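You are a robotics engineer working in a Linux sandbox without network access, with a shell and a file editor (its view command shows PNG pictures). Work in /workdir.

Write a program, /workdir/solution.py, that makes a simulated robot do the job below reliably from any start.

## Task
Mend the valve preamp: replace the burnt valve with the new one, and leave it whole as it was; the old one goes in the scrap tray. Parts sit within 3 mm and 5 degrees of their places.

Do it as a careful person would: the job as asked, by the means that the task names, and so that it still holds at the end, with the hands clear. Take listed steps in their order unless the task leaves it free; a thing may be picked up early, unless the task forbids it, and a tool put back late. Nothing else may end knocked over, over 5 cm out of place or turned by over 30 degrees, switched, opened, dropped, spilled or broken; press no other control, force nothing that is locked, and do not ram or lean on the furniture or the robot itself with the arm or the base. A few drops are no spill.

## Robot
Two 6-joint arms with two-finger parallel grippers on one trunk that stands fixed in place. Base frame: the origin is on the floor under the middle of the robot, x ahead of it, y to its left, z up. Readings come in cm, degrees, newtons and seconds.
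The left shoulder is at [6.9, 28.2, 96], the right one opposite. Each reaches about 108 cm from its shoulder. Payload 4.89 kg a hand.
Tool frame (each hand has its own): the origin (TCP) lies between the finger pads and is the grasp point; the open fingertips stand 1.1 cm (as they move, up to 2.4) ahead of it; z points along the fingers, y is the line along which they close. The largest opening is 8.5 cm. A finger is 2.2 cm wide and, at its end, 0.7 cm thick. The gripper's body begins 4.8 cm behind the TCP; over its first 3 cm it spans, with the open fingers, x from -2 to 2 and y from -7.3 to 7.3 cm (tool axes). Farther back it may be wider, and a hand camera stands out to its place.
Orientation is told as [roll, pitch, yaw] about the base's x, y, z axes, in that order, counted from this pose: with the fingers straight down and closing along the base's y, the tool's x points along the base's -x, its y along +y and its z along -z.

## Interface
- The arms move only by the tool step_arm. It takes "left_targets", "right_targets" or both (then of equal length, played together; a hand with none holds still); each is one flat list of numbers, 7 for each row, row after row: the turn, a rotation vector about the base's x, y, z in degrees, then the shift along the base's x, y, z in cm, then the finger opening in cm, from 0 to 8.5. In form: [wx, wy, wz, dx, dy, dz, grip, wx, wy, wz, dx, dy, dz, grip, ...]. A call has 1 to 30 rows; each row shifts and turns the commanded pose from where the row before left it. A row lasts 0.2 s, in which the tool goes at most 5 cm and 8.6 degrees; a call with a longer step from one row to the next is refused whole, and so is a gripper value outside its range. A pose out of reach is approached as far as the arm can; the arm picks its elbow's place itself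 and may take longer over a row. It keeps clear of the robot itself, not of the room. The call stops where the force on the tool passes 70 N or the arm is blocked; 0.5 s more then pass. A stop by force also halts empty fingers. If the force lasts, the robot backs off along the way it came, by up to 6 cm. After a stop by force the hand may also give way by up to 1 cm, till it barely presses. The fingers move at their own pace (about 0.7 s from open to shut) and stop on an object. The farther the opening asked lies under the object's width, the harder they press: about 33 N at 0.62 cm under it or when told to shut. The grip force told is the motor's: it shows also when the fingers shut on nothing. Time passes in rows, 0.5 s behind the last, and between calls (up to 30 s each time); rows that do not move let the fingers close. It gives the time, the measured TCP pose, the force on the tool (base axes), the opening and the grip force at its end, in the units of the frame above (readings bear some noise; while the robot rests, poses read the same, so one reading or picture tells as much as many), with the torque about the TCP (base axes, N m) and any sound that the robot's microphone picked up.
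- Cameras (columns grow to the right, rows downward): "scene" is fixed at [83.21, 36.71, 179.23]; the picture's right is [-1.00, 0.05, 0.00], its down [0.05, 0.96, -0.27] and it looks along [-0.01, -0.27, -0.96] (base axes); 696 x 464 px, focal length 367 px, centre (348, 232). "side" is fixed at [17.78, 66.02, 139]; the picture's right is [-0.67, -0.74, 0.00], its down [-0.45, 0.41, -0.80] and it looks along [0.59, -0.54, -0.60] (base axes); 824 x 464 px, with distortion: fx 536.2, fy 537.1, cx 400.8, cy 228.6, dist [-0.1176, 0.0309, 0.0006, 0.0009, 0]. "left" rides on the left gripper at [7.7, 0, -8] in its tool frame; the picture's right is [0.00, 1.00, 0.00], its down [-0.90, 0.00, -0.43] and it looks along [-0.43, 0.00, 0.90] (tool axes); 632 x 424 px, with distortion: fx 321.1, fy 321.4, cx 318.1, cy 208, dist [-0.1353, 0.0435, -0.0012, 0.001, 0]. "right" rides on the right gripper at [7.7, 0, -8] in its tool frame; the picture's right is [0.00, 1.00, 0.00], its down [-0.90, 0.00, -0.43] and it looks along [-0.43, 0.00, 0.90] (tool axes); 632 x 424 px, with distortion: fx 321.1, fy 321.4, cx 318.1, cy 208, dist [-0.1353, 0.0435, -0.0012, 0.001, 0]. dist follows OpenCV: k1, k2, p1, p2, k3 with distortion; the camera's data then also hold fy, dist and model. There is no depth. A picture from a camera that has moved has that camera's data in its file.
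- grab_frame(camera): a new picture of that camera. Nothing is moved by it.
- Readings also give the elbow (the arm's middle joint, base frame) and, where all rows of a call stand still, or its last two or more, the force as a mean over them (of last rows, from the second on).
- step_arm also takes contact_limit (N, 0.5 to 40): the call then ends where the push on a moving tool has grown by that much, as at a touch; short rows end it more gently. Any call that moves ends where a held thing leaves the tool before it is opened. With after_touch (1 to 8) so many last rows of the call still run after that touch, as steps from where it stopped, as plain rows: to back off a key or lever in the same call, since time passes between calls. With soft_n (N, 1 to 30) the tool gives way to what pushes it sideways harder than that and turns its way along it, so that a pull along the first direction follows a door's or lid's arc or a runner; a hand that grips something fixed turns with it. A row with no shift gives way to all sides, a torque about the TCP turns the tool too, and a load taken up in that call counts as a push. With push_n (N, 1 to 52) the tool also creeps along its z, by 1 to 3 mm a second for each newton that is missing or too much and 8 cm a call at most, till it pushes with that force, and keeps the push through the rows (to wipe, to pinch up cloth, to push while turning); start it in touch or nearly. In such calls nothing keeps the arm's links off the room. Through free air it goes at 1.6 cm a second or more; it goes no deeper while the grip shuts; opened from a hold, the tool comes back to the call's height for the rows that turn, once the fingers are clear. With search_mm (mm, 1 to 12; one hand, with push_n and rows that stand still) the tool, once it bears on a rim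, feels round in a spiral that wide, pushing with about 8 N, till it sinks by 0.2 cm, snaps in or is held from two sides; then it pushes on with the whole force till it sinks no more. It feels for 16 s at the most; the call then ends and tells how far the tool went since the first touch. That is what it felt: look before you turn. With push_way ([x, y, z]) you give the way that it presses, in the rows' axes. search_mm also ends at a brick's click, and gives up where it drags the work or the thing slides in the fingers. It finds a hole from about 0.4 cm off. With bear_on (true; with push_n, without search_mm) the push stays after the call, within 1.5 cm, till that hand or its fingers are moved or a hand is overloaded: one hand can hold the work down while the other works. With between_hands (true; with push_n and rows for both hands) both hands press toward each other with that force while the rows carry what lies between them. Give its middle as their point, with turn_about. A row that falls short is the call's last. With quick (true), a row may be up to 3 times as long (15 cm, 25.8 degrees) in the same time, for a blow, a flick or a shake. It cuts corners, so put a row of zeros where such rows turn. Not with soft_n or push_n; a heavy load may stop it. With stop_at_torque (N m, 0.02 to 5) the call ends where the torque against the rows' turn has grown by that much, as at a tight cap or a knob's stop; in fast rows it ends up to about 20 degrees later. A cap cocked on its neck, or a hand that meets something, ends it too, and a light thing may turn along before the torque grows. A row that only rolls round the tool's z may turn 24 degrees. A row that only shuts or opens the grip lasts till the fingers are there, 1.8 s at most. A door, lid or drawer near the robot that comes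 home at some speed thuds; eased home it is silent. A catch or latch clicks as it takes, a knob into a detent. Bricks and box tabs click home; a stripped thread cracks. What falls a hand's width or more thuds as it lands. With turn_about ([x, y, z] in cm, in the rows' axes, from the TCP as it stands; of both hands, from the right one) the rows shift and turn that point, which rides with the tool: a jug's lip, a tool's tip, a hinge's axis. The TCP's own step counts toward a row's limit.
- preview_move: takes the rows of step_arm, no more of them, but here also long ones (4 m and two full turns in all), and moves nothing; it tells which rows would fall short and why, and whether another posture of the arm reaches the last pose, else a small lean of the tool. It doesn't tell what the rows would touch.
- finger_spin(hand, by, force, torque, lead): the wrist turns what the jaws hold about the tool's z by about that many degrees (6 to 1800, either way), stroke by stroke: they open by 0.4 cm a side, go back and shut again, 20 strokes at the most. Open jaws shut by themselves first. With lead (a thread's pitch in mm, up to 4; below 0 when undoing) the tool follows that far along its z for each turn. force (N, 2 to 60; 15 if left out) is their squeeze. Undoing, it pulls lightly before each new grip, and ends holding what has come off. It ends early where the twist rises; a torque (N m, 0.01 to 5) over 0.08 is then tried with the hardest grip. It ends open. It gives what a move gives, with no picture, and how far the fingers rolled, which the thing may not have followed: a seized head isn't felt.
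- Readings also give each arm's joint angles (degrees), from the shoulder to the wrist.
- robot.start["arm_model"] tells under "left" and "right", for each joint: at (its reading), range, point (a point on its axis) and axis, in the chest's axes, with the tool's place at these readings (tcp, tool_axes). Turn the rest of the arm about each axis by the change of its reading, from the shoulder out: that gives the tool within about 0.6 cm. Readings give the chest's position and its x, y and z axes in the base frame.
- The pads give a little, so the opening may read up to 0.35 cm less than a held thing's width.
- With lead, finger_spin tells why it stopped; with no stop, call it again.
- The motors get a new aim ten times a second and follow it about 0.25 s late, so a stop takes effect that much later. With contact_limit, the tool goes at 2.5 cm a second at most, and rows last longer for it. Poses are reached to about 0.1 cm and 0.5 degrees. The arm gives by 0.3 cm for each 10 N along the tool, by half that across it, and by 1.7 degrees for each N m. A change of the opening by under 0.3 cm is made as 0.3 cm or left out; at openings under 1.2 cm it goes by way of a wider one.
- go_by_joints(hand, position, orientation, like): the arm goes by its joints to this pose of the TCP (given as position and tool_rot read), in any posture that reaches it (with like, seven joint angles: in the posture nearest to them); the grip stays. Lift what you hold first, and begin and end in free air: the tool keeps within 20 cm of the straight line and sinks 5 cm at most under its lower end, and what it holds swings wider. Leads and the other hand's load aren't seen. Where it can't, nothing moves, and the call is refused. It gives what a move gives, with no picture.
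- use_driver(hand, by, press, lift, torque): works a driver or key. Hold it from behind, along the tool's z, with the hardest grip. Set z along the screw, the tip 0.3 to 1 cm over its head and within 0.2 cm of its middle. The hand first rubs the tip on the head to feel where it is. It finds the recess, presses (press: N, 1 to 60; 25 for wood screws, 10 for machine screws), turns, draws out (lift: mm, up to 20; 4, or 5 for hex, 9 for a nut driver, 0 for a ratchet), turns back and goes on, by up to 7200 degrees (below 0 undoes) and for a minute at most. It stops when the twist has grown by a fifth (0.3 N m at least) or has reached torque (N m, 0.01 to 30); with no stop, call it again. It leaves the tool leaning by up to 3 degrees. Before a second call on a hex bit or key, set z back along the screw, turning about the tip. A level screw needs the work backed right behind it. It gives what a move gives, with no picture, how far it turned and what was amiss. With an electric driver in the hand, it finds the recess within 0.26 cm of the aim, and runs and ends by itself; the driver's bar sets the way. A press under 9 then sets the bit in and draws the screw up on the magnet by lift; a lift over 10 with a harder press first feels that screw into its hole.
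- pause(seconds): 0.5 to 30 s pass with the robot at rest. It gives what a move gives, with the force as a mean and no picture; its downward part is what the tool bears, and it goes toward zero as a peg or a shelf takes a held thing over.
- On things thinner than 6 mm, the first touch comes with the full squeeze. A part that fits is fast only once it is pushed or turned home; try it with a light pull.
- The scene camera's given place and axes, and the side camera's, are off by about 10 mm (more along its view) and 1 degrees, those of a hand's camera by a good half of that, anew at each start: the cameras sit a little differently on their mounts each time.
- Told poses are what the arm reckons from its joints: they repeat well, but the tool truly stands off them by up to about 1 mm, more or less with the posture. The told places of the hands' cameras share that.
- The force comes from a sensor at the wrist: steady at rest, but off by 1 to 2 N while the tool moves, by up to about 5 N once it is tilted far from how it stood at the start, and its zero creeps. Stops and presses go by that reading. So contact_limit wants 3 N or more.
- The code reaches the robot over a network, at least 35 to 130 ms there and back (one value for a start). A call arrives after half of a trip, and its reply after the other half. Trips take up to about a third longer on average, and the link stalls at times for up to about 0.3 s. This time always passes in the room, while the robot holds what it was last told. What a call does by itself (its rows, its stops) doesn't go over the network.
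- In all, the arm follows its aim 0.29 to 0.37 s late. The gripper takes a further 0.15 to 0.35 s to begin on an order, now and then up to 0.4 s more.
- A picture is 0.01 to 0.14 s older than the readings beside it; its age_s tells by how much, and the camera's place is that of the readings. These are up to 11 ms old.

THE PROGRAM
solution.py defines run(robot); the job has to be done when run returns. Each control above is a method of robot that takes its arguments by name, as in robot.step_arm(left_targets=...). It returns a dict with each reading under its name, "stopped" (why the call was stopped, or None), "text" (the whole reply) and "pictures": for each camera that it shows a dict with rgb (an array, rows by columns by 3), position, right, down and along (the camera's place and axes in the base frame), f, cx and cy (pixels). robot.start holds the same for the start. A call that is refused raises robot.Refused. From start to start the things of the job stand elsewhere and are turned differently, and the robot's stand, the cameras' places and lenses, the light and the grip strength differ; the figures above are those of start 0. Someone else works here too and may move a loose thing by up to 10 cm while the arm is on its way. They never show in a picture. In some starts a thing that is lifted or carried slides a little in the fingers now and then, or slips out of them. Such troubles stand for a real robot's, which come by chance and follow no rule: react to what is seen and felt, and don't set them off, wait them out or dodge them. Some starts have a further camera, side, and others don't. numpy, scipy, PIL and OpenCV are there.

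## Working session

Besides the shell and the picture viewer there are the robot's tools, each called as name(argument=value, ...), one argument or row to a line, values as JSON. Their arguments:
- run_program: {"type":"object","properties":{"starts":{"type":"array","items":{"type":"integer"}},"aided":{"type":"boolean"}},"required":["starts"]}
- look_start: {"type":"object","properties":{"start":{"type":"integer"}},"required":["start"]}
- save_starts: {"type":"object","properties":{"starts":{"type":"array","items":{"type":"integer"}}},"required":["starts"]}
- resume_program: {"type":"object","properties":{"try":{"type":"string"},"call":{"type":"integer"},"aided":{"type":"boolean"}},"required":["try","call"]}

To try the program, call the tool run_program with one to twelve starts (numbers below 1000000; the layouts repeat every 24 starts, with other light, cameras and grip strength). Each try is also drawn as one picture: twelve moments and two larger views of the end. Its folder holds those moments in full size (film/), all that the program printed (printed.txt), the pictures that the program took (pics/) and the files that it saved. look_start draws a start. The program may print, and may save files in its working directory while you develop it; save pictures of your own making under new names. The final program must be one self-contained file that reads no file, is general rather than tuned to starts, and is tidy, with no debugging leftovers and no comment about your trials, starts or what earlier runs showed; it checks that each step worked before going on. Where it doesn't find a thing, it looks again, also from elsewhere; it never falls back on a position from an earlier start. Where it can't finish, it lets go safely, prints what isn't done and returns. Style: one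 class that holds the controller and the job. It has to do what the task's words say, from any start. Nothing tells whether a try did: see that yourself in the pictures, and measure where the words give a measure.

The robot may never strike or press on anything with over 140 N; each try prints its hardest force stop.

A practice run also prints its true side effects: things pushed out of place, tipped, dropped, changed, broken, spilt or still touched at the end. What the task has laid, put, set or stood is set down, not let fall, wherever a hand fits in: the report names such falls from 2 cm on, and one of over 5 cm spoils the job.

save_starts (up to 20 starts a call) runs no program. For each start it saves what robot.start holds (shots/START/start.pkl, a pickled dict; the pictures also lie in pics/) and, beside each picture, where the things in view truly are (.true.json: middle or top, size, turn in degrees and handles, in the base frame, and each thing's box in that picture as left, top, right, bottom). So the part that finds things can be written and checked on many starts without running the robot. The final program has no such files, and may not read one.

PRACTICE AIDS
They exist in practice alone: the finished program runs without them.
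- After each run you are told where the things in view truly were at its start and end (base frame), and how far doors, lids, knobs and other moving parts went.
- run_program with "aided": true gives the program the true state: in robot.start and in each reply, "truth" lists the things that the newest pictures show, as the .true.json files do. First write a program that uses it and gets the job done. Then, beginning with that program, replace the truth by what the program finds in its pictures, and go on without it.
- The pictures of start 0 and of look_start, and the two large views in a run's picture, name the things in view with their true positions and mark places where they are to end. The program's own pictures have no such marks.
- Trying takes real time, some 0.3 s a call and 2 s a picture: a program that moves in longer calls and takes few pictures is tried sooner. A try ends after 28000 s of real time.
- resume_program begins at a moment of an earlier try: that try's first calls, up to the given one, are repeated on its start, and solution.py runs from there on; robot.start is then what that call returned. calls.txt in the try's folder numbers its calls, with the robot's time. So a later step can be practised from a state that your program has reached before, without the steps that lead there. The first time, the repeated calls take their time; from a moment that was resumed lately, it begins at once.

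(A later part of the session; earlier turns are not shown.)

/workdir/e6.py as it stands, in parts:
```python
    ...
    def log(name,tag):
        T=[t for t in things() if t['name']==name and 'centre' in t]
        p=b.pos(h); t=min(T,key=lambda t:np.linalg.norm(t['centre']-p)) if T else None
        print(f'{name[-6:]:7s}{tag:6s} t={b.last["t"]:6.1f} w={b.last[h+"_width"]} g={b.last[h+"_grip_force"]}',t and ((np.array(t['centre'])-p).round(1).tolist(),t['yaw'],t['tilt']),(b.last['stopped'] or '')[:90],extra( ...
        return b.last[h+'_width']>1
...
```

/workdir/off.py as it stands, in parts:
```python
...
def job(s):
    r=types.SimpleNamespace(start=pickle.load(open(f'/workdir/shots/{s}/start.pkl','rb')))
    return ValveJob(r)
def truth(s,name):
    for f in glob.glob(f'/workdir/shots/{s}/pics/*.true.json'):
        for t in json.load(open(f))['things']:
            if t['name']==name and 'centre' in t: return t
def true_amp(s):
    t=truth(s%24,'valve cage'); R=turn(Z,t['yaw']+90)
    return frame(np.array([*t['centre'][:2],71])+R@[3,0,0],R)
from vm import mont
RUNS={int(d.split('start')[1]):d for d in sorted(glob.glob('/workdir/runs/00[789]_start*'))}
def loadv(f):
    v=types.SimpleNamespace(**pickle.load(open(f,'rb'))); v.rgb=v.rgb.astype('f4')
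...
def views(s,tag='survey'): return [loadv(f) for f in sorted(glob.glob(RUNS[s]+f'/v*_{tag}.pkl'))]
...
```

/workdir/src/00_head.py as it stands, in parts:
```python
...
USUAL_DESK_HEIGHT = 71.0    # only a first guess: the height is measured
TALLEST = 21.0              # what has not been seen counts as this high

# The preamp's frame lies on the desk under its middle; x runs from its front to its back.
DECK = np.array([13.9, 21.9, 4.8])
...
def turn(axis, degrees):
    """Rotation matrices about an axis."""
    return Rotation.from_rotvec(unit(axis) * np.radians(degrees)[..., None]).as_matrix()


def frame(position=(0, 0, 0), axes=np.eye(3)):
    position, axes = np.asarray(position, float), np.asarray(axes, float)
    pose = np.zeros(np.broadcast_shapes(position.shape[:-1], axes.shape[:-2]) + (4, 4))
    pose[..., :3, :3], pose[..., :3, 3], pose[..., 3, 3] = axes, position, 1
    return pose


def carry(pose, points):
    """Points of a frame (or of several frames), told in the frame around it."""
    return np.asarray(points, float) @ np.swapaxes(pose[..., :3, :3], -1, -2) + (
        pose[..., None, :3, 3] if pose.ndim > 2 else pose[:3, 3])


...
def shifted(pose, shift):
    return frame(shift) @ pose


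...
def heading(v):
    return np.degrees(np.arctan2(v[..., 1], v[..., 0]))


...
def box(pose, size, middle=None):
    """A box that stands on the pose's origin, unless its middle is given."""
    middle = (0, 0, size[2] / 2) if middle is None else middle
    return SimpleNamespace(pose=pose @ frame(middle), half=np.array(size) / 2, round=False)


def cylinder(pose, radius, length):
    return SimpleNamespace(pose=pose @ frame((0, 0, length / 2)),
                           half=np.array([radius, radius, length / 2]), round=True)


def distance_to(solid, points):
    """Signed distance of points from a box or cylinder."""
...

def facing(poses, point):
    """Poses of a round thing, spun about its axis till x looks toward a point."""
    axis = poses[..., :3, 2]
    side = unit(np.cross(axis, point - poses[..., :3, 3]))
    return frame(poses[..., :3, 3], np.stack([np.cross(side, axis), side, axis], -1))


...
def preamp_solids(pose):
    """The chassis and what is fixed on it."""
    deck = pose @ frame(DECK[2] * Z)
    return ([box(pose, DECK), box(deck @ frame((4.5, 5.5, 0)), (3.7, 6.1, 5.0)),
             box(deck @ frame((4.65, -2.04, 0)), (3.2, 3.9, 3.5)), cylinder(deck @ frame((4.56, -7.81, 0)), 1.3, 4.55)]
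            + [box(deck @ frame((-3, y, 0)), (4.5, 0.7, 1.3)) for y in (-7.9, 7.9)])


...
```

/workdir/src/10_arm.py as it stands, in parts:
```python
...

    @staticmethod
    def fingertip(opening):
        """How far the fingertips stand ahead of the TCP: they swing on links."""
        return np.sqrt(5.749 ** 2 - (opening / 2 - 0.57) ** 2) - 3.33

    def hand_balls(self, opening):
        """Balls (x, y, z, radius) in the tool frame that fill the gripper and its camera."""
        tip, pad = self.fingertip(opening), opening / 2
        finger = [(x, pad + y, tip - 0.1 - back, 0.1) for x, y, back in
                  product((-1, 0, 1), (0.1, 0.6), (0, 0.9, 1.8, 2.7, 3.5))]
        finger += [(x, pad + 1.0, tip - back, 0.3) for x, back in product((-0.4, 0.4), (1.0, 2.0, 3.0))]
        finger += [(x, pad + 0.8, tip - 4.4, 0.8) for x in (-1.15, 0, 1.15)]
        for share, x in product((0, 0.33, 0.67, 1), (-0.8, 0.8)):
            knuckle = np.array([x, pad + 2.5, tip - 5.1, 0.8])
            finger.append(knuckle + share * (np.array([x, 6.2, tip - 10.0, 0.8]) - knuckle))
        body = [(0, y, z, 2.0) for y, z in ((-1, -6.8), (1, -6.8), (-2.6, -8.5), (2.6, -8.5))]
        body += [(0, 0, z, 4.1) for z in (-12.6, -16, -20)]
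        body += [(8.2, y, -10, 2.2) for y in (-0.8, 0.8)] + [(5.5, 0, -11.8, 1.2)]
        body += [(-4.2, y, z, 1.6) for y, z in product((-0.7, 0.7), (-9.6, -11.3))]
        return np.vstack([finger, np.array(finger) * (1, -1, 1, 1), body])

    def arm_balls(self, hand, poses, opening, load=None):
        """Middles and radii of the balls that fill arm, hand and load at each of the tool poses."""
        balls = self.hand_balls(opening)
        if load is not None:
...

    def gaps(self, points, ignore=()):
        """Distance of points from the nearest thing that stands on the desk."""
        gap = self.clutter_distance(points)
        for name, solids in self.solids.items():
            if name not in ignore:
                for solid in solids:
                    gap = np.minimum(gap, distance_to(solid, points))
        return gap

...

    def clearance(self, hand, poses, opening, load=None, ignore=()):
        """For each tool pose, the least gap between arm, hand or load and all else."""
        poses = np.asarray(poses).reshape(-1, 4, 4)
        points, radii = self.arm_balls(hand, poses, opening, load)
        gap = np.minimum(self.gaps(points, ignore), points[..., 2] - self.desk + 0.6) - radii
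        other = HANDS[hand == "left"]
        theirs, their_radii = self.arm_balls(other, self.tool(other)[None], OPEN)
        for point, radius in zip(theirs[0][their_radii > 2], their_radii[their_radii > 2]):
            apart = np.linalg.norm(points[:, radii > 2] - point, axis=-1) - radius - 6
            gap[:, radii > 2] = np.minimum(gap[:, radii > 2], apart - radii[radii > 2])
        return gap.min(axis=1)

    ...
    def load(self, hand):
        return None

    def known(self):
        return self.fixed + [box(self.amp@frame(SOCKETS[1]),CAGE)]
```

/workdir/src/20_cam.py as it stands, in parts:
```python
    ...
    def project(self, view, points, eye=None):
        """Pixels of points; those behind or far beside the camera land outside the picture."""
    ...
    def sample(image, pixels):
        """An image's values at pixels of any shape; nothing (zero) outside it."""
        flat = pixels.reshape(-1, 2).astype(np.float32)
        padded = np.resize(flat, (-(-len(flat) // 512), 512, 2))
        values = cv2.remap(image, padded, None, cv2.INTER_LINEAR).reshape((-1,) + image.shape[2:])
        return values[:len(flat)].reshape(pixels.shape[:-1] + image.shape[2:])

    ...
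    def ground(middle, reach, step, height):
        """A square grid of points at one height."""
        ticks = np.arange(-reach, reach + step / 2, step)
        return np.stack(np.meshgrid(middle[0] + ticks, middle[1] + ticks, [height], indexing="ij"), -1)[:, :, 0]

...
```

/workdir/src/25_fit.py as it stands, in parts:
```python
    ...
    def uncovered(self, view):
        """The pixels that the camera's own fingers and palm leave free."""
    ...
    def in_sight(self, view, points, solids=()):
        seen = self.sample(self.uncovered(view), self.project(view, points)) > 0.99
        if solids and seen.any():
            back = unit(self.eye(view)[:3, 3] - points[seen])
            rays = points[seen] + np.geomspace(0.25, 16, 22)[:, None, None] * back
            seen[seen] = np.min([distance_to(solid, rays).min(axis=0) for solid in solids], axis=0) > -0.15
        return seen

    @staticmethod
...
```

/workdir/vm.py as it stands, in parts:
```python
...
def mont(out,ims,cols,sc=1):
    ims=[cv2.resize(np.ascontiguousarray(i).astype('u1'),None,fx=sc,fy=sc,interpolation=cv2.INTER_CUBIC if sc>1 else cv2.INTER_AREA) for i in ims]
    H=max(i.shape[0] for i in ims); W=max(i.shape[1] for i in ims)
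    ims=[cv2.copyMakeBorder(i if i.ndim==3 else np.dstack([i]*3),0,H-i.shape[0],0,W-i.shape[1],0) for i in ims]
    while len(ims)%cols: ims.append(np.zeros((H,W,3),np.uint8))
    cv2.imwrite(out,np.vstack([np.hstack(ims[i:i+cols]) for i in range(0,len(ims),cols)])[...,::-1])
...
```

View /workdir/start0/pics/000_side.png

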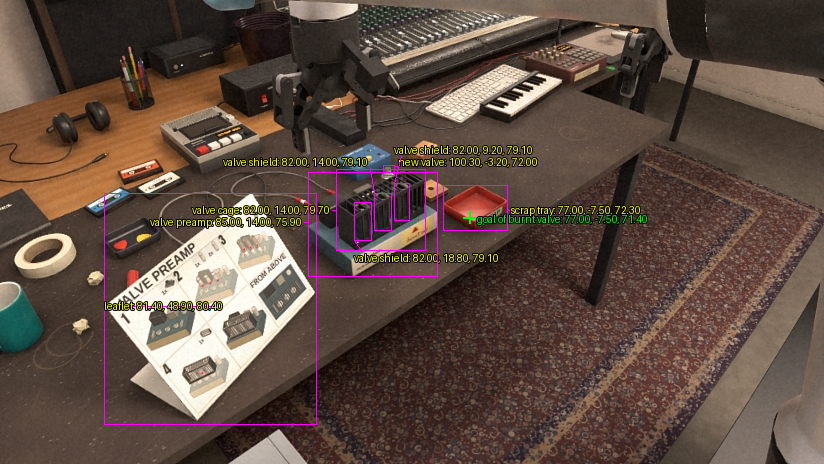

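```bash
cd /workdir; cat t/t9.py; echo ------; cat t/t10.py; echo ------; cat vm.py; echo -----; cat dev1.py; echo ----; cat tab.py; ls runs | head -80; ls runs/007_start0 | head -40; python3 -c "
import json;print(json.dumps(json.load(open('shots/0/pics/000_scene.true.json')))[:2500])"
```

```text
from off import *
C=pickle.load(open('t/cal.pkl','rb'))
ims=[]
for s in map(int,sys.argv[1:]):
    j=job(s); j.views=views(s); j.amp,j.mount=C[s]; j.desk=j.amp[2,3]; j.fixed=preamp_solids(j.amp); t=time.time()
    j.start_map(); print(time.time()-t)
    h=cv2.applyColorMap((np.sqrt(j.map.height/22)*255).clip(0,255).astype('u1'),cv2.COLORMAP_TURBO)[...,::-1].copy()
    h[~j.map.desk]//=2
    o=np.ma.median(np.ma.array([j.sample(v.rgb,j.project(v,j.map.cells)) for v in j.views],mask=[np.repeat(~j.in_sight(v,j.map.cells)[...,None],3,2) for v in j.views]),axis=0).filled(0)
    v=j.views[7]; b=v.rgb.copy(); b[...,1]+=60*j.bare(v)
    ims+=[o[::-1,::-1],h[::-1,::-1],cv2.resize(b.clip(0,255),None,fx=.508,fy=.508)]
mont('v/a.png',ims,6,.8)
------
from off import *
C=pickle.load(open('t/cal.pkl','rb'))
ims=[]
for s in sorted(RUNS):
    j=job(s); j.views=views(s); j.amp,j.mount=C[s]; j.desk=j.amp[2,3]; j.fixed=preamp_solids(j.amp)
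    cells=carry(j.amp,j.ground((0,0),40,.5,0))[25:115]
    D=[];S=[]
    for v in j.views:
        logs=np.log(cv2.medianBlur(cv2.GaussianBlur(v.rgb,(0,0),.8),5)+6)
        seen=j.in_sight(v,cells,j.known()); o=j.sample(logs,j.project(v,cells))
        near=seen&(distance_to(box(j.amp,DECK),cells)<10)
        D.append(o-np.median(o[near],0)); S.append(seen)
    D=np.array(D); S=np.array(S); D[~S]=np.nan
    g=D.mean(-1); h=np.linalg.norm(D-g[...,None],axis=-1)
    import warnings; warnings.simplefilter('ignore')
    im=np.dstack([np.nanmedian(h,0)*1500,np.abs(np.nanmedian(g,0))*350,np.nanstd(g,0)*1000])
    ims.append(np.nan_to_num(im,nan=255).clip(0,255)[::-1,::-1])
mont('v/a.png',ims,6,1.6)
------
import sys,pickle,cv2,numpy as np
def mont(out,ims,cols,sc=1):
    ims=[cv2.resize(np.ascontiguousarray(i).astype('u1'),None,fx=sc,fy=sc,interpolation=cv2.INTER_CUBIC if sc>1 else cv2.INTER_AREA) for i in ims]
    H=max(i.shape[0] for i in ims); W=max(i.shape[1] for i in ims)
    ims=[cv2.copyMakeBorder(i if i.ndim==3 else np.dstack([i]*3),0,H-i.shape[0],0,W-i.shape[1],0) for i in ims]
    while len(ims)%cols: ims.append(np.zeros((H,W,3),np.uint8))
    cv2.imwrite(out,np.vstack([np.hstack(ims[i:i+cols]) for i in range(0,len(ims),cols)])[...,::-1])
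if __name__=='__main__':
    mont('v/a.png',[pickle.load(open(f,'rb'))['rgb'] for f in sys.argv[3:]],int(sys.argv[1]),float(sys.argv[2]))
-----

import pickle, time
class Dev(ValveJob):
    n=0
    def save(self,tag,v):
        d=dict(vars(v)); d['rgb']=d['rgb'].astype('u1'); pickle.dump(d,open(f'v{self.n:02d}_{tag}.pkl','wb')); self.n+=1
    def clutter_distance(self,p):
        return p[...,2]-self.desk-(TALLEST if not self.solids else 4.0)
def run(robot):
    j=Dev(robot); t=time.time()
    sc,j.amp=j.spot_preamp(j.view_of('scene',robot.start['pictures']['scene']))
    j.survey()
    for v in j.views: j.save('survey',v)
    j.solids['amp']=[box(j.amp,(18,26,13)),box(j.amp@frame((-3,35,0)),(24,36,19))]
    nv=np.array([t for t in robot.start['truth'] if t['name']=='new valve'][0]['centre'])
    hand=min(HANDS,key=lambda h:np.linalg.norm(j.arms[h].base-nv))
    out=unit((nv-j.arms[hand].base)*(1,1,0))
    j.save('valve',j.look(hand,nv,17,-Z))
    j.save('valve',j.look(hand,nv,17,-Z+.6*np.cross(Z,out)))
    j.stand_aside(hand)
    j.save('scene',j.snap('scene'))
    pickle.dump(j.amp,open('amp.pkl','wb'))
----
import json,glob,pickle
for s in range(40):
    T={}
    for f in glob.glob(f'shots/{s}/pics/*.true.json'):
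        for t in json.load(open(f))['things']:
            if 'centre' in t: T[(t['name'],tuple(t['centre']))]=t
    d=pickle.load(open(f'shots/{s}/start.pkl','rb'))
    g=lambda n:[ (t['centre'],t.get('yaw'),t.get('tilt')) for k,t in T.items() if k[0]==n]
    print(s,len(d['pictures']),'amp',g('valve preamp'),'cage',g('valve cage'),'burnt',g('burnt valve'),'new',g('new valve'),'tray',g('scrap tray'), 'leaf',g('leaflet'))
    if s<5 or s==7: print('      ',sorted({k[0] for k in T}))
003_start22
004_start22
005_start22
006_start22
007_start0
007_start4
007_start9
008_start25
008_start26
008_start27
008_start29
008_start30
008_start31
008_start32
008_start34
008_start35
008_start36
008_start37
009_start16
009_start17
009_start18
009_start19
009_start20
009_start21
009_start22
009_start23
009_start38
009_start39
010_start22
011_start22
012_start22
013_start0
013_start14
013_start2
013_start23
013_start24
013_start26
013_start27
013_start3
013_start31
013_start38
013_start47
013_start7
amp.pkl
calls.txt
film
film.png
pics
printed.txt
solution.py
v00_survey.pkl
v01_survey.pkl
v02_survey.pkl
v03_survey.pkl
v04_survey.pkl
v05_survey.pkl
v06_survey.pkl
v07_survey.pkl
v08_survey.pkl
v09_survey.pkl
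v10_valve.pkl
v11_valve.pkl
v12_scene.pkl
{"time_s": 0.0, "things": [{"name": "clear valve", "centre": [82.0, 18.8, 79.0], "size": [2.1, 2.1, 6.0], "yaw": -90.0, "tilt": 0, "foot_top_z": [76.0, 82.0]}, {"name": "clear valve", "centre": [82.0, 14.0, 79.0], "size": [2.1, 2.1, 6.0], "yaw": -90.0, "tilt": 0, "foot_top_z": [76.0, 82.0]}, {"name": "new valve", "centre": [100.3, -3.2, 72.0], "size": [2.1, 2.1, 6.0], "yaw": 148.0, "tilt": 90, "foot_top_z": [71.0, 73.1], "box": [272, 194, 289, 206]}, {"name": "valve shield", "centre": [82.0, 18.8, 79.1], "size": [2.9, 2.9, 6.6], "yaw": -90.0, "tilt": 0, "foot_top_z": [75.8, 82.4], "box": [339, 255, 350, 270]}, {"name": "valve shield", "centre": [82.0, 14.0, 79.1], "size": [2.9, 2.9, 6.6], "yaw": -90.0, "tilt": 0, "foot_top_z": [75.8, 82.4], "box": [338, 237, 349, 252]}, {"name": "valve shield", "centre": [82.0, 9.2, 79.1], "size": [2.9, 2.9, 6.6], "yaw": -90.0, "tilt": 0, "foot_top_z": [75.8, 82.4], "box": [337, 220, 348, 237]}, {"name": "valve cage", "centre": [82.0, 14.0, 79.7], "size": [17.4, 5.2, 7.8], "yaw": -90.0, "tilt": 0, "foot_top_z": [75.8, 83.6], "box": [332, 210, 355, 279]}, {"name": "burnt valve", "centre": [82.0, 9.2, 79.0], "size": [2.1, 2.1, 6.0], "yaw": -90.0, "tilt": 0, "foot_top_z": [76.0, 82.0]}, {"name": "scrap tray", "top": [77.0, -7.5, 71.4], "size": [10.0, 8.0], "yaw": -90.0}, {"name": "leaflet", "centre": [81.4, 48.9, 80.4], "size": [29.7, 14.8, 18.7], "yaw": -70.0, "tilt": 0, "foot_top_z": [71.0, 89.7], "box": [308, 314, 401, 461]}, {"name": "valve preamp", "centre": [85.0, 14.0, 75.9], "size": [22.0, 14.0, 9.8], "yaw": -90.0, "tilt": 0, "foot_top_z": [71.0, 80.8], "box": [307, 211, 360, 290]}, {"name": "scrap tray", "centre": [77.0, -7.5, 72.3], "size": [11.0, 9.0, 2.6], "yaw": -90.0, "tilt": 0, "foot_top_z":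 [71.0, 73.6], "box": [340, 164, 372, 201]}]}
```

```bash
cd /workdir; python3 vm.py 3 0.8 runs/009_start22/v0[0-9]_survey.pkl runs/009_start22/v1[01]_valve.pkl; cat base.py | head -60; cat e6.py
```

```text
import numpy as np, cv2, pickle
from scipy.spatial.transform import Rotation as Rot
R0=np.diag([-1.,1.,-1.])
def rpy(r,p,y): return Rot.from_euler('xyz',[r,p,y],degrees=True).as_matrix()@R0
def rot(axis,deg):
    a=np.array(axis,float); return Rot.from_rotvec(a/np.linalg.norm(a)*np.radians(deg)).as_matrix()
class B:
    def __init__(s,robot):
        s.r=robot; s.last=robot.start; s.n=0
        s.grip={h:min(8.5,robot.start[h+'_width']) for h in('left','right')}
    def pos(s,h): return np.array(s.last[h+'_position'],float)
    def R(s,h): return rpy(*s.last[h+'_tool_rot'])
    def F(s,h): return np.array(s.last[h+'_wrist_force'],float)
    def show(s,h,tag=''):
        l=s.last
        print(tag,'t',l['t'],h,l[h+'_position'],l[h+'_tool_rot'],'F',l[h+'_wrist_force'],'T',l[h+'_wrist_torque'],'w',l[h+'_width'],l[h+'_grip_force'],'stop',l['stopped'],'J',l[h+'_joint angles'], [x for x in l['text'].split('\n') if not x.startswith(('left_','right_','chest','t:','truth','left joints','right joints'))])
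    def rows(s,h,rows,**kw):
        s.last=s.r.step_arm(**{h+'_targets':[float(v) for r in rows for v in r]},**kw); return s.last
    def move(s,h,p=None,R=None,g=None,step=4.0,ang=8.0,settle=0,**kw):
        if g is not None: s.grip[h]=g
        p=s.pos(h) if p is None else np.array(p,float); R=s.R(h) if R is None else R
        d=p-s.pos(h); w=Rot.from_matrix(R@s.R(h).T).as_rotvec(degrees=True)
        n=max(1,int(np.ceil(max(np.linalg.norm(d)/step,np.linalg.norm(w)/ang))))
        rows=[[*(w/n),*(d/n),s.grip[h]]]*n+[[0]*6+[s.grip[h]]]*settle
        for i in range(0,len(rows),30):
            s.rows(h,rows[i:i+30],**kw)
            if s.last['stopped']: break
        return s.last
    def setgrip(s,h,g):
        s.grip[h]=g; return s.rows(h,[[0]*6+[g]])
    def pic(s,cam,tag):
        rep=s.r.grab_frame(camera=cam); p=rep['pictures'][cam]
        pickle.dump({'pic':p,'state':{k:v for k,v in s.last.items() if k!='pictures'},'truth':rep.get('truth')},open(f'p_{tag}.pkl','wb'))
        cv2.imwrite(f'p_{tag}.png',p['rgb'][...,::-1]); return p
    def aim(s,h,target,dist,R):
        # camera axis through target
        cam=np.array([7.7,0,-8.]); al=np.array([-.43,0,.9026])
        return np.array(target)-R@(cam+al*dist)
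def run(robot):
    b=B(robot); h='left'
    cg=[t for t in robot.start['truth'] if t['name']=='valve cage'][0]; c=np.array(cg['centre'])
    def things(): return b.r.grab_frame(camera=h)['truth']
    def log(name,tag):
        T=[t for t in things() if t['name']==name and 'centre' in t]
        p=b.pos(h); t=min(T,key=lambda t:np.linalg.norm(t['centre']-p)) if T else None
        print(f'{name[-6:]:7s}{tag:6s} t={b.last["t"]:6.1f} w={b.last[h+"_width"]} g={b.last[h+"_grip_force"]}',t and ((np.array(t['centre'])-p).round(1).tolist(),t['yaw'],t['tilt']),(b.last['stopped'] or '')[:90],extra(b.last))
        return b.last[h+'_width']>1
    def carry(name,p,R,op,q,dz):
        b.move(h,[*p[:2],96],R,g=op); b.move(h,p+[0,0,5],R); b.move(h,p,R,contact_limit=8); b.setgrip(h,0)
        log(name,'grip')
        for tag,w in (('up2',p+[0,0,2]),('up9',p+[0,0,9.5]),('side',[*q,p[2]+9.5]),('down',[*q,p[2]+dz+2.5])):
            b.move(h,w,R)
            if not log(name,tag): b.pic('scene','lost_'+name[-4:]); return False
        b.move(h,[*q,p[2]+dz-1],R,contact_limit=3); log(name,'set'); b.setgrip(h,op); b.move(h,[*q,96],R); return True
    s=c+[0,-4.8,0]
    carry('valve cage',np.array([*c[:2],82]),rpy(0,0,-90),8.5,c[:2]+[-10,7],-4.8) and \
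    carry('valve shield',np.array([*s[:2],82]),rpy(0,0,0),4.2,s[:2]+[-10,-3],-4.8) and \
    carry('burnt valve',np.array([*s[:2],81.2]),rpy(0,0,0),3.6,s[:2]+[-5,-16.7],-4.6)
```

View /workdir/v/a.png

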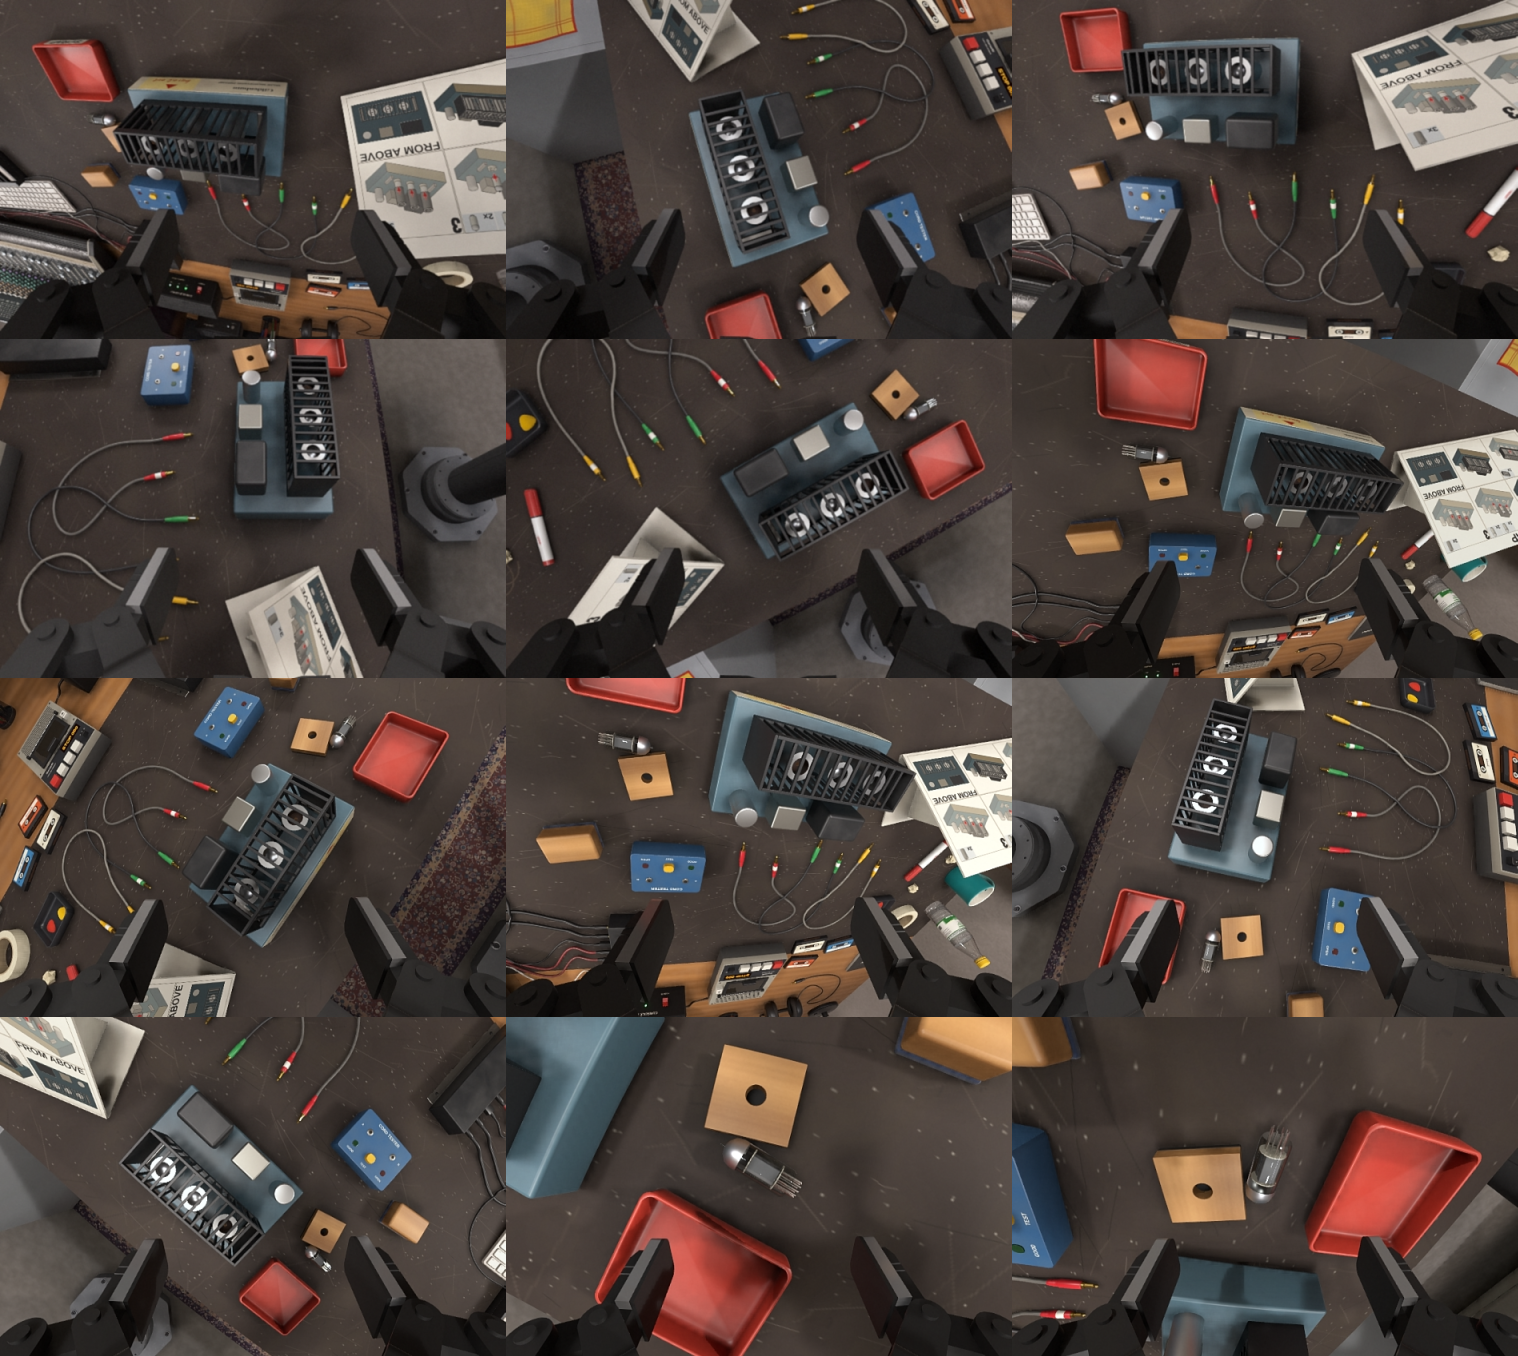

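```bash
cd /workdir; python3 - <<'E'
import re
p='src/00_head.py'; s=open(p).read()
s=s.replace('''def facing(poses, point):''','''def hides(solid, points, eye):
    """Whether a solid, taken as a slightly smaller box, stands between points and an eye."""
    start, end = ((at - solid.pose[:3, 3]) @ solid.pose[:3, :3] for at in (points, eye))
    near, far = ((side * (solid.half - 0.2) - start) / (end - start + 1e-9) for side in (-1, 1))
    return np.maximum(np.minimum(near, far).max(axis=-1), 0) < np.maximum(near, far).min(axis=-1)


def facing(poses, point):''')
s=s.replace('''TALLEST = 21.0              # what has not been seen counts as this high
''','''MAP_STEP = 0.3
MAP_LEVELS = np.array([0.3, 0.7, 1.1, 1.5, 2, 2.6, 3.3, 4.2, 5.3, 6.6, 8, 10, 12, 14, 16, 18, 21])
TALLEST = MAP_LEVELS[-1]    # what has not been seen counts as this high
''')
open(p,'w').write(s)
p='src/25_fit.py'; s=open(p).read()
a=s.index("        if solids and seen.any():"); b=s.index("        return seen\n")
s=s[:a]+'''        for solid in solids:
            seen[seen] = ~hides(solid, points[seen], self.eye(view)[:3, 3])
'''+s[b:]
open(p,'w').write(s)
E
cat > src/35_map.py <<'E'

    # ------------------------------------------------------------------ the map of the desk

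    def tint(self, view):
        """For each pixel, how far its brightness and its hue are from those of the desk's top."""
        logs = np.log(cv2.medianBlur(cv2.GaussianBlur(view.rgb, (0, 0), 0.8), 5) + 6)
        around = self.ground(self.amp[:3, 3], 45, 0.7, self.desk).reshape(-1, 3)
        around = around[self.in_sight(view, around, self.solids())]
        if self.map is None:
            around = around[np.argsort(distance_to(box(self.amp, DECK), around))[:1500]]
        else:
            around = around[self.look_up(self.map.bare, around) > 0.99]
        change = logs - np.median(self.sample(logs, self.project(view, np.vstack([around, self.amp[:3, 3]]))), axis=0)
        grey = change.mean(axis=-1)
        return np.dstack([grey, np.linalg.norm(change - grey[..., None], axis=-1)])

    def look_up(self, layer, points):
        return self.sample(layer, (points[..., 1::-1] - self.map.cells[0, 0, 1::-1]) / MAP_STEP)

    def draw_map(self):
        """Mark where the survey saw the desk's top bare, and carve out what may stand on the rest."""
        self.map = None
        cells = self.ground(self.amp[:3, 3], 48, MAP_STEP, self.desk)
        seen = np.array([self.in_sight(view, cells, self.solids()) for view in self.views])
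        tints = np.array([self.sample(self.tint(view), self.project(view, cells)) for view in self.views])
        like = seen & (tints[..., 1] < 0.055) & (tints[..., 0] < 0.4) & (tints[..., 0] > -0.55)
        bare = ndimage.binary_opening(like.sum(axis=0) >= np.maximum(0.55 * seen.sum(axis=0), 2), np.ones((5, 5)))
        labels = ndimage.label(bare)[0]
        sizes = np.bincount(labels.ravel()) * MAP_STEP ** 2
        bare &= np.isin(labels, labels[(distance_to(box(self.amp, DECK), cells) < 6) & (sizes[labels] > 40)])
        if not bare.any():
            raise RuntimeError("the desk's top cannot be made out")
        back = cells @ self.amp[:3, 0]
        self.map = SimpleNamespace(
            cells=cells, bare=bare.astype(np.float32), votes=np.zeros((len(MAP_LEVELS) - 1,) + bare.shape, np.uint8),
            empty=(back < np.percentile(back[bare], 0.5)) | (distance_to(box(self.amp, DECK), cells) < 0.8))
        self.carve(self.views)

    def carve(self, views):
        """Clear the space through which the views see the desk's top."""
        grid = self.map
        for view in views:
            grey, hue = np.moveaxis(self.tint(view), -1, 0)
            other = ((hue > 0.11) | (grey > 0.5) | (grey < -0.9)).astype(np.uint8)
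            other = cv2.morphologyEx(cv2.morphologyEx(other, cv2.MORPH_OPEN, np.ones((2, 2))), cv2.MORPH_CLOSE, np.ones((7, 7)))
            clear, eye = (1 - other) * self.uncovered(view), self.eye(view)[:3, 3]
            for votes, level in zip(grid.votes, MAP_LEVELS):
                doubtful = (votes < 2) & ~grid.empty
                points = grid.cells[doubtful] + level * Z
                behind = eye + (points - eye) * (eye[2] - self.desk) / max(eye[2] - self.desk - level, 0.1)
                through = self.sample(clear, self.project(view, points)) > 0.5
                votes[doubtful] += through & (self.look_up(grid.bare, behind) > 0.5 if level > 3 else True)
        full = np.cumprod(grid.votes < np.where(MAP_LEVELS[:-1] > 30, 2, 1)[:, None, None], axis=0) * ~grid.empty
        grid.height = np.append(0, MAP_LEVELS[1:])[full.sum(axis=0)]
E
cat >> src/10_arm.py <<'E'

    def solids(self):
        return self.known()
E
cat > t/t9.py <<'E'
from off import *
C=pickle.load(open('t/cal.pkl','rb'))
ims=[]
for s in (map(int,sys.argv[1:]) if sys.argv[1:] else sorted(RUNS)):
    j=job(s); j.views=views(s); j.amp,j.mount=C[s]; j.desk=j.amp[2,3]; j.fixed=preamp_solids(j.amp); t=time.time()
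    j.draw_map(); t=time.time()-t
    h=cv2.applyColorMap((np.sqrt(j.map.height/22)*255).clip(0,255).astype('u1'),cv2.COLORMAP_TURBO)[...,::-1].copy()
    h[(j.map.bare>0)&(j.map.height==0)]=150
    g=carry(j.amp,j.ground((0,0),42,.3,0))[60:210]
    o=j.look_up(h,g)[::-1,::-1].copy(); cv2.putText(o,str(s),(3,14),0,.5,(255,255,255))
    ims+=[o]
print(t)
mont('v/a.png',ims,5,1)
E
./py t/t9.py
```

```text
1.1362009048461914
```

View /workdir/v/a.png

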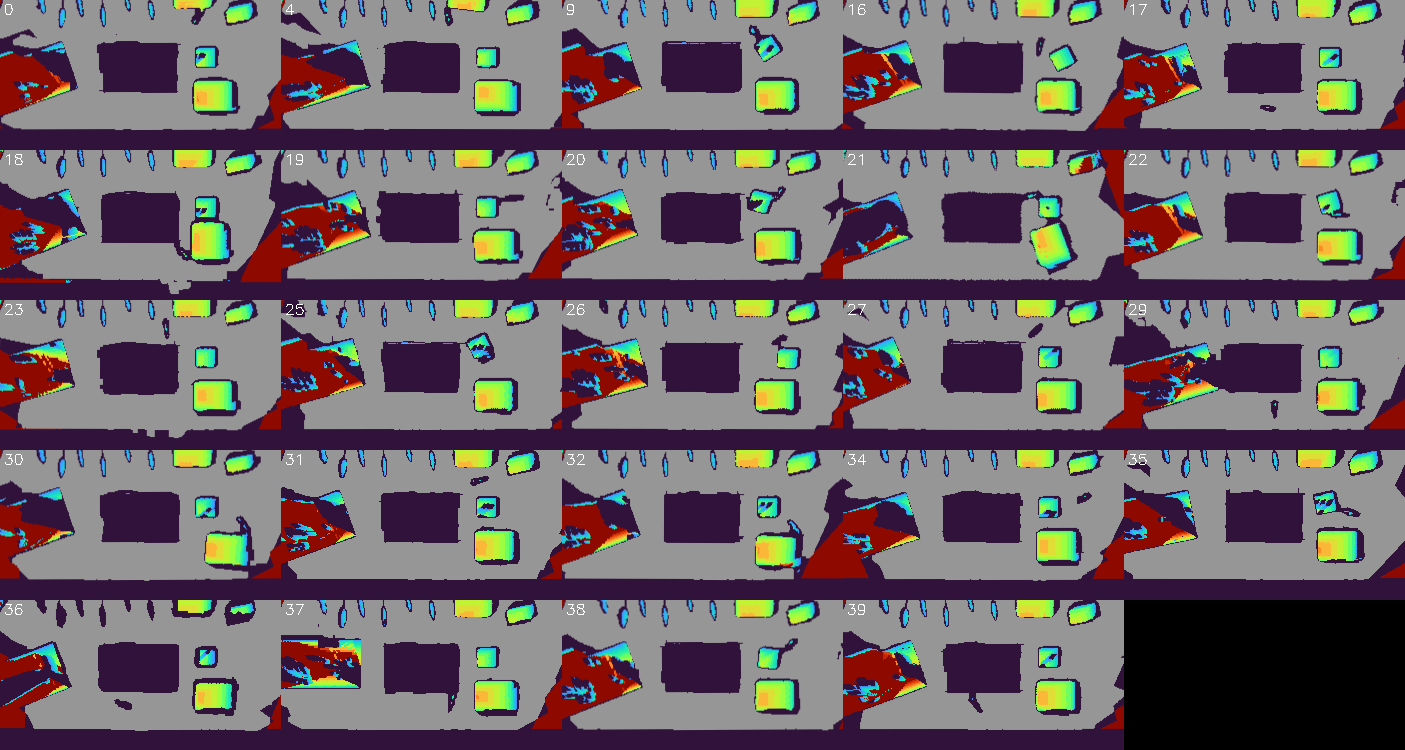

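```bash
cd /workdir; python3 - <<'E'
p='src/35_map.py'; s=open(p).read()
a=s.index("        back = cells @ self.amp[:3, 0]")
s=s[:a]+'''        back = cells @ self.amp[:3, 0]
        counts, bins = np.histogram(back[bare], np.arange(back.min(), back.max(), 0.6))
        front = bins[np.argmax(counts > 0.4 * counts.max())]
        self.map = SimpleNamespace(
            cells=cells, bare=np.float32(bare & (back > front + 0.5)), through=np.zeros((len(MAP_LEVELS) - 1,) + bare.shape, bool),
            empty=(back < front + 0.5) | (distance_to(box(self.amp, DECK), cells) < 0.8))
        self.carve(self.views)

    def carve(self, views):
        """Clear the space through which the views see the desk's top."""
        grid = self.map
        top = cv2.dilate(grid.bare, np.ones((13, 13)))
        for view in views:
            grey, hue = np.moveaxis(self.tint(view), -1, 0)
            other = cv2.morphologyEx(np.uint8((hue > 0.11) | (grey > 0.5) | (grey < -0.9)), cv2.MORPH_OPEN, np.ones((2, 2)))
            clear = (1 - cv2.morphologyEx(other, cv2.MORPH_CLOSE, np.ones((7, 7)))) * self.uncovered(view)
            eye = self.eye(view)[:3, 3]
            for through, level in zip(grid.through, MAP_LEVELS):
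                doubtful = ~through & ~grid.empty
                points = grid.cells[doubtful] + level * Z
                behind = eye + (points - eye) * (eye[2] - self.desk) / max(eye[2] - self.desk - level, 0.1)
                through[doubtful] = self.sample(clear, self.project(view, points)) * self.look_up(top, behind) > 0.5
        height = np.append(0, MAP_LEVELS[1:])[np.cumprod(~grid.through, axis=0).sum(axis=0)]
        grid.height = np.maximum(height, TALLEST * ndimage.binary_closing(height > 15, np.ones((15, 15))))
        self.update_map()

    def update_map(self):
        """Leave the parts to their own shapes, and tell for each level how far off the nearest thing is."""
        grid = self.map
        for part in self.parts:
            if part.pose is not None:
                middle = carry(part.pose, part.size[2] / 2 * Z)
                grid.empty |= distance_to(self.shape(part), grid.cells + (middle[2] - self.desk) * Z) < (0.25 if part.round else 0.7)
        height = grid.height * ~grid.empty
        grid.apart = [MAP_STEP * (cv2.distanceTransform(np.uint8(height < level), cv2.DIST_L2, 5).clip(0.5, 200) - 0.5)
                      for level in MAP_LEVELS[1:]]

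    def clutter_distance(self, points):
        """Distance of points from what the map shows; before there is one, from all that might be."""
        high = points[..., 2] - self.desk
        if self.map is None:
            return high - TALLEST
        gap = np.full(high.shape, np.inf)
        for apart, level in zip(self.map.apart, MAP_LEVELS[1:]):
            gap = np.minimum(gap, np.hypot(self.look_up(apart, points), np.maximum(high - level, 0)))
        return gap
'''
open(p,'w').write(s)

p='src/10_arm.py'; s=open(p).read()
a=s.index("    def gaps(self"); b=s.index("    def clearance(")
s=s[:a]+'''    @staticmethod
    def shape(part, pose=None):
        pose = part.pose if pose is None else pose
        return cylinder(pose, part.size[0] / 2, part.size[2]) if part.round else box(pose, part.size)

    def solids(self, without=()):
        """The shapes of the preamp and of the parts that stand or lie somewhere."""
        solids = list(self.fixed)
        for part in self.parts:
            if part.pose is None or any(part is other for other in without):
                continue
            if part is self.tray:
                solids += [box(part.pose @ frame(side * (TRAY / 2 - 0.25) * axis), np.where(axis, 0.5, TRAY))
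                           for side, axis in product((-1, 1), (X, Y))] + [box(part.pose, (*TRAY[:2], TRAY_FLOOR))]
            else:
                solids.append(self.shape(part))
        return solids

    def gaps(self, points, without=()):
        """Distance of points from the nearest thing that stands on the desk."""
        return np.minimum.reduce([self.clutter_distance(points)]
                                 + [distance_to(solid, points) for solid in self.solids(without)])

'''+s[b:]
s=s[:s.index("\n    def known(self):")]
open(p,'w').write(s)
E
cat > src/40_find.py <<'E'

    # ------------------------------------------------------------------ finding the parts

    def support(self, spots):
        """Spots on the desk, raised to the deck or the tray's floor where these lie over them."""
        level = np.where(distance_to(box(self.amp, DECK), spots + Z) < 0, DECK[2], 0.0)
        if self.tray.pose is not None:
            level[distance_to(self.shape(self.tray), spots + Z) < 0] = TRAY_FLOOR
        return spots + level[..., None] * Z

    @staticmethod
    def resting(part, spots, headings, lying):
        """Poses of a part that stands or lies with its middle over each spot, turned each way."""
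        axes = turn(Z, np.asarray(headings, float)) @ (turn(Y, 90) if lying else np.eye(3))
        foot = part.size[0] / 2 * Z - part.size[2] / 2 * axes[..., 2] if lying else 0 * axes[..., 2]
        return frame(spots[:, None] + foot, axes).reshape(-1, 4, 4)

    @staticmethod
    def middle(part, pose=None):
        pose = part.pose if pose is None else pose
        return pose[..., :3, 3] + part.size[2] / 2 * pose[..., :3, 2]

    def sharpen(self, views, part, pose, spans, steps=5):
        """The best pose, and its score, on a grid that spans so far along and about the base's axes."""
        ticks = [np.linspace(-span, span, steps) if span else [0.0] for span in spans]
        changes, middle = np.array(list(product(*ticks))), self.middle(part, pose)
        axes = Rotation.from_rotvec(changes[:, 3:], degrees=True).as_matrix()
        poses = frame(middle + changes[:, :3], axes) @ shifted(pose, -middle)
        scores = self.scores(views, part, poses, max(spans[:3]) / steps / 1.5)
        return poses[np.argmax(scores)], scores.max()

    def candidates(self, views, part, poses, count):
        """The likeliest few of the poses, each at a place of its own and made more exact."""
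        scores, found = self.scores(views, part, poses, 0.2), []
        for _ in range(count):
            best = poses[np.argmax(scores)]
            scores[np.linalg.norm(self.middle(part, poses) - self.middle(part, best), axis=1) < 2] = -1
            found.append(self.sharpen(views, part, best, (0.45, 0.45, 0, 0, 0, 9), 7))
        return sorted(found, key=lambda entry: -entry[1])

    def find_tray(self, views):
        """The tray is the widest red patch on the desk."""
        cells = self.map.cells[::2, ::2]
        seen = np.array([self.in_sight(view, cells + Z) for view in views])
        colours = np.array([self.sample(view.rgb, self.project(view, cells + Z)) for view in views])
        red = np.sum(seen * (colours[..., 0] > 1.8 * colours[..., 1] + 10), axis=0) / np.maximum(seen.sum(axis=0), len(views) / 3)
        red = ndimage.uniform_filter(red, 15)
        spots = self.ground(cells[np.unravel_index(np.argmax(red), red.shape)], 2.5, 0.5, self.desk).reshape(-1, 3)
        pose, score = self.candidates(views, self.tray, self.resting(self.tray, spots, range(0, 180, 6), False), 1)[0]
        return pose, score, red.max()
E
cat > t/t11.py <<'E'
from off import *
C=pickle.load(open('t/cal.pkl','rb'))
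def prep(s):
    j=job(s); j.views=views(s); j.amp,j.mount=C[s]; j.desk=j.amp[2,3]; j.fixed=preamp_solids(j.amp)
    j.cage.pose=j.amp@frame(SOCKETS[1]); j.draw_map(); return j
if __name__=='__main__':
  for s in sorted(RUNS):
    j=prep(s); t=time.time()
    p,sc,red=j.find_tray(j.views); T=truth(s,'scrap tray'); j.tray.pose=p; j.update_map()
    print(s,'tray',(p[:2,3]-T['centre'][:2]),round((heading(p[:3,1])-T['yaw']+90)%180-90),'%.2f %.2f'%(sc,red),end=' | ')
    c=j.map.cells[::2,::2]; m=(j.map.bare[::2,::2]<.5)&(j.map.height[::2,::2]<4)&~j.map.empty[::2,::2]&(np.linalg.norm(c-j.amp[:3,3],axis=-1)<40)
    F=j.candidates(j.views,j.new,j.resting(j.new,c[m],range(0,360,15),True),4); T=truth(s,'new valve')
    print(m.sum(),' '.join('%.2f(%.1f,%d)'%(sc,np.linalg.norm(j.middle(j.new,p)[:2]-T['centre'][:2]),(heading(p[:3,2])-T['yaw']+90)%180-90) for p,sc in F),'%.1fs'%(time.time()-t))
E
./py t/t11.py
```

```text
0 tray [0.05 0.3 ] 0 0.75 0.84 | 1178 0.52(0.0,0) 0.28(40.2,29) 0.26(15.0,-40) 0.24(11.4,-19) 1.9sTraceback (most recent call last):
  File "/workdir/t/t11.py", line 10, in <module>
    print(s,'tray',(p[:2,3]-T['centre'][:2]),round((heading(p[:3,1])-T['yaw']+90)%180-90),'%.2f %.2f'%(sc,red),end=' | ')
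                            ~^^^^^^^^^^
TypeError: 'NoneType' object is not subscriptable
```

```bash
cd /workdir; python3 - <<'E'
p='off.py'; s=open(p).read()
s=s.replace("""            if t['name']==name and 'centre' in t: return t
""","""            if t['name']==name and 'centre' in t: return t
    for k in (s%24,s%24+24):
        for f in glob.glob(f'/workdir/shots/{k}/pics/*.true.json'):
            for t in json.load(open(f))['things']:
                if t['name']==name and 'centre' in t: return t
    return dict(centre=[0,0,0],yaw=0)
""")
open(p,'w').write(s)
E
./py t/t11.py
```

```text
0 tray [0.05 0.3 ] 0 0.75 0.84 | 1178 0.52(0.0,0) 0.28(40.2,29) 0.26(15.0,-40) 0.24(11.4,-19) 1.8s
4 tray [ 42.31 -12.37] -90 0.77 0.89 | 1131 0.46(0.3,0) 0.23(24.4,89) 0.21(16.8,-57) 0.21(13.9,-21) 1.9s
9 tray [-0.18  0.02] 0 0.76 0.82 | 1076 0.23(7.6,-87) 0.20(17.4,64) 0.19(5.0,-55) 0.18(42.2,-1) 1.8s
16 tray [0.16 0.07] 0 0.71 0.87 | 1038 0.29(0.2,0) 0.27(17.7,-60) 0.21(14.2,-72) 0.21(8.3,42) 1.6s
17 tray [-0.06  0.45] 0 0.79 0.90 | 945 0.42(0.3,0) 0.29(49.7,-87) 0.21(2.0,0) 0.18(41.4,14) 1.7s
18 tray [0.03 0.26] 0 0.67 0.83 | 1308 0.21(39.3,59) 0.20(16.9,-84) 0.19(16.0,-48) 0.19(33.1,54) 1.6s
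19 tray [-0.06  0.27] 0 0.67 0.89 | 1156 0.43(0.2,0) 0.23(6.4,41) 0.21(11.6,6) 0.20(9.7,5) 1.6s
20 tray [ 71.94 -17.59] -90 0.68 0.92 | 1040 0.25(13.3,-47) 0.21(7.9,42) 0.20(1.7,-32) 0.18(17.7,-68) 1.6s
21 tray [ 0.14 -0.02] 2 0.70 0.81 | 1052 0.25(50.6,-74) 0.24(10.1,12) 0.22(47.3,-86) 0.22(7.0,-62) 1.5s
22 tray [77.16 -7.42] -90 0.76 0.81 | 972 0.45(0.1,-88) 0.26(17.7,-70) 0.25(2.7,11) 0.24(14.8,-79) 1.6s
23 tray [0.21 0.01] 0 0.77 0.84 | 959 0.32(0.1,0) 0.24(24.6,-78) 0.20(15.4,-57) 0.19(11.9,-9) 1.8s
25 tray [0.02 0.17] 0 0.74 0.94 | 1053 0.36(0.1,0) 0.29(49.0,51) 0.28(3.1,72) 0.20(5.8,33) 2.0s
26 tray [-0.06 -0.01] 0 0.75 0.91 | 1071 0.30(48.0,55) 0.26(5.9,10) 0.24(12.7,-8) 0.20(8.0,-29) 1.8s
27 tray [0.04 0.1 ] 0 0.70 0.91 | 1077 0.38(0.1,1) 0.24(8.4,-5) 0.22(40.4,-14) 0.20(17.6,-32) 1.9s
29 tray [-0.03  0.16] 0 0.68 0.87 | 1165 0.40(0.1,-1) 0.29(50.7,-1) 0.24(39.9,-67) 0.19(37.3,-60) 1.8s
30 tray [0.07 0.36] -1 0.63 0.94 | 1159 0.23(17.4,75) 0.23(16.3,67) 0.22(2.2,-32) 0.20(57.4,69) 1.7s
31 tray [0.14 0.04] 0 0.78 0.86 | 1233 0.44(0.3,1) 0.26(35.0,-61) 0.21(7.8,19) 0.20(16.2,0) 1.7s
32 tray [-0.03  0.17] 1 0.66 0.95 | 1180 0.29(0.1,1) 0.26(19.0,72) 0.24(17.1,61) 0.19(2.0,-41) 1.6s
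34 tray [0.07 0.25] 0 0.71 0.84 | 1123 0.21(8.4,16) 0.19(11.2,-31) 0.18(11.6,53) 0.18(25.5,41) 1.9s
35 tray [0.13 0.17] 0 0.70 0.93 | 1144 0.41(0.3,-2) 0.26(15.4,33) 0.24(13.2,22) 0.21(5.0,30) 1.8s
36 tray [0.06 0.29] 0 0.63 0.86 | 1166 0.33(0.3,0) 0.23(22.5,35) 0.19(44.6,39) 0.17(46.3,29) 2.0s
37 tray [0.06 0.35] 0 0.73 0.93 | 1021 0.24(34.1,-53) 0.22(18.8,-32) 0.19(2.2,1) 0.18(29.4,33) 1.9s
38 tray [-0.01  0.24] 0 0.73 0.91 | 1024 0.26(5.3,69) 0.26(2.9,75) 0.19(11.3,44) 0.18(10.9,44) 1.8s
39 tray [0.07 0.29] 0 0.77 0.94 | 1184 0.31(0.1,-1) 0.28(47.7,-37) 0.26(43.1,14) 0.21(27.4,-85) 2.0s
```

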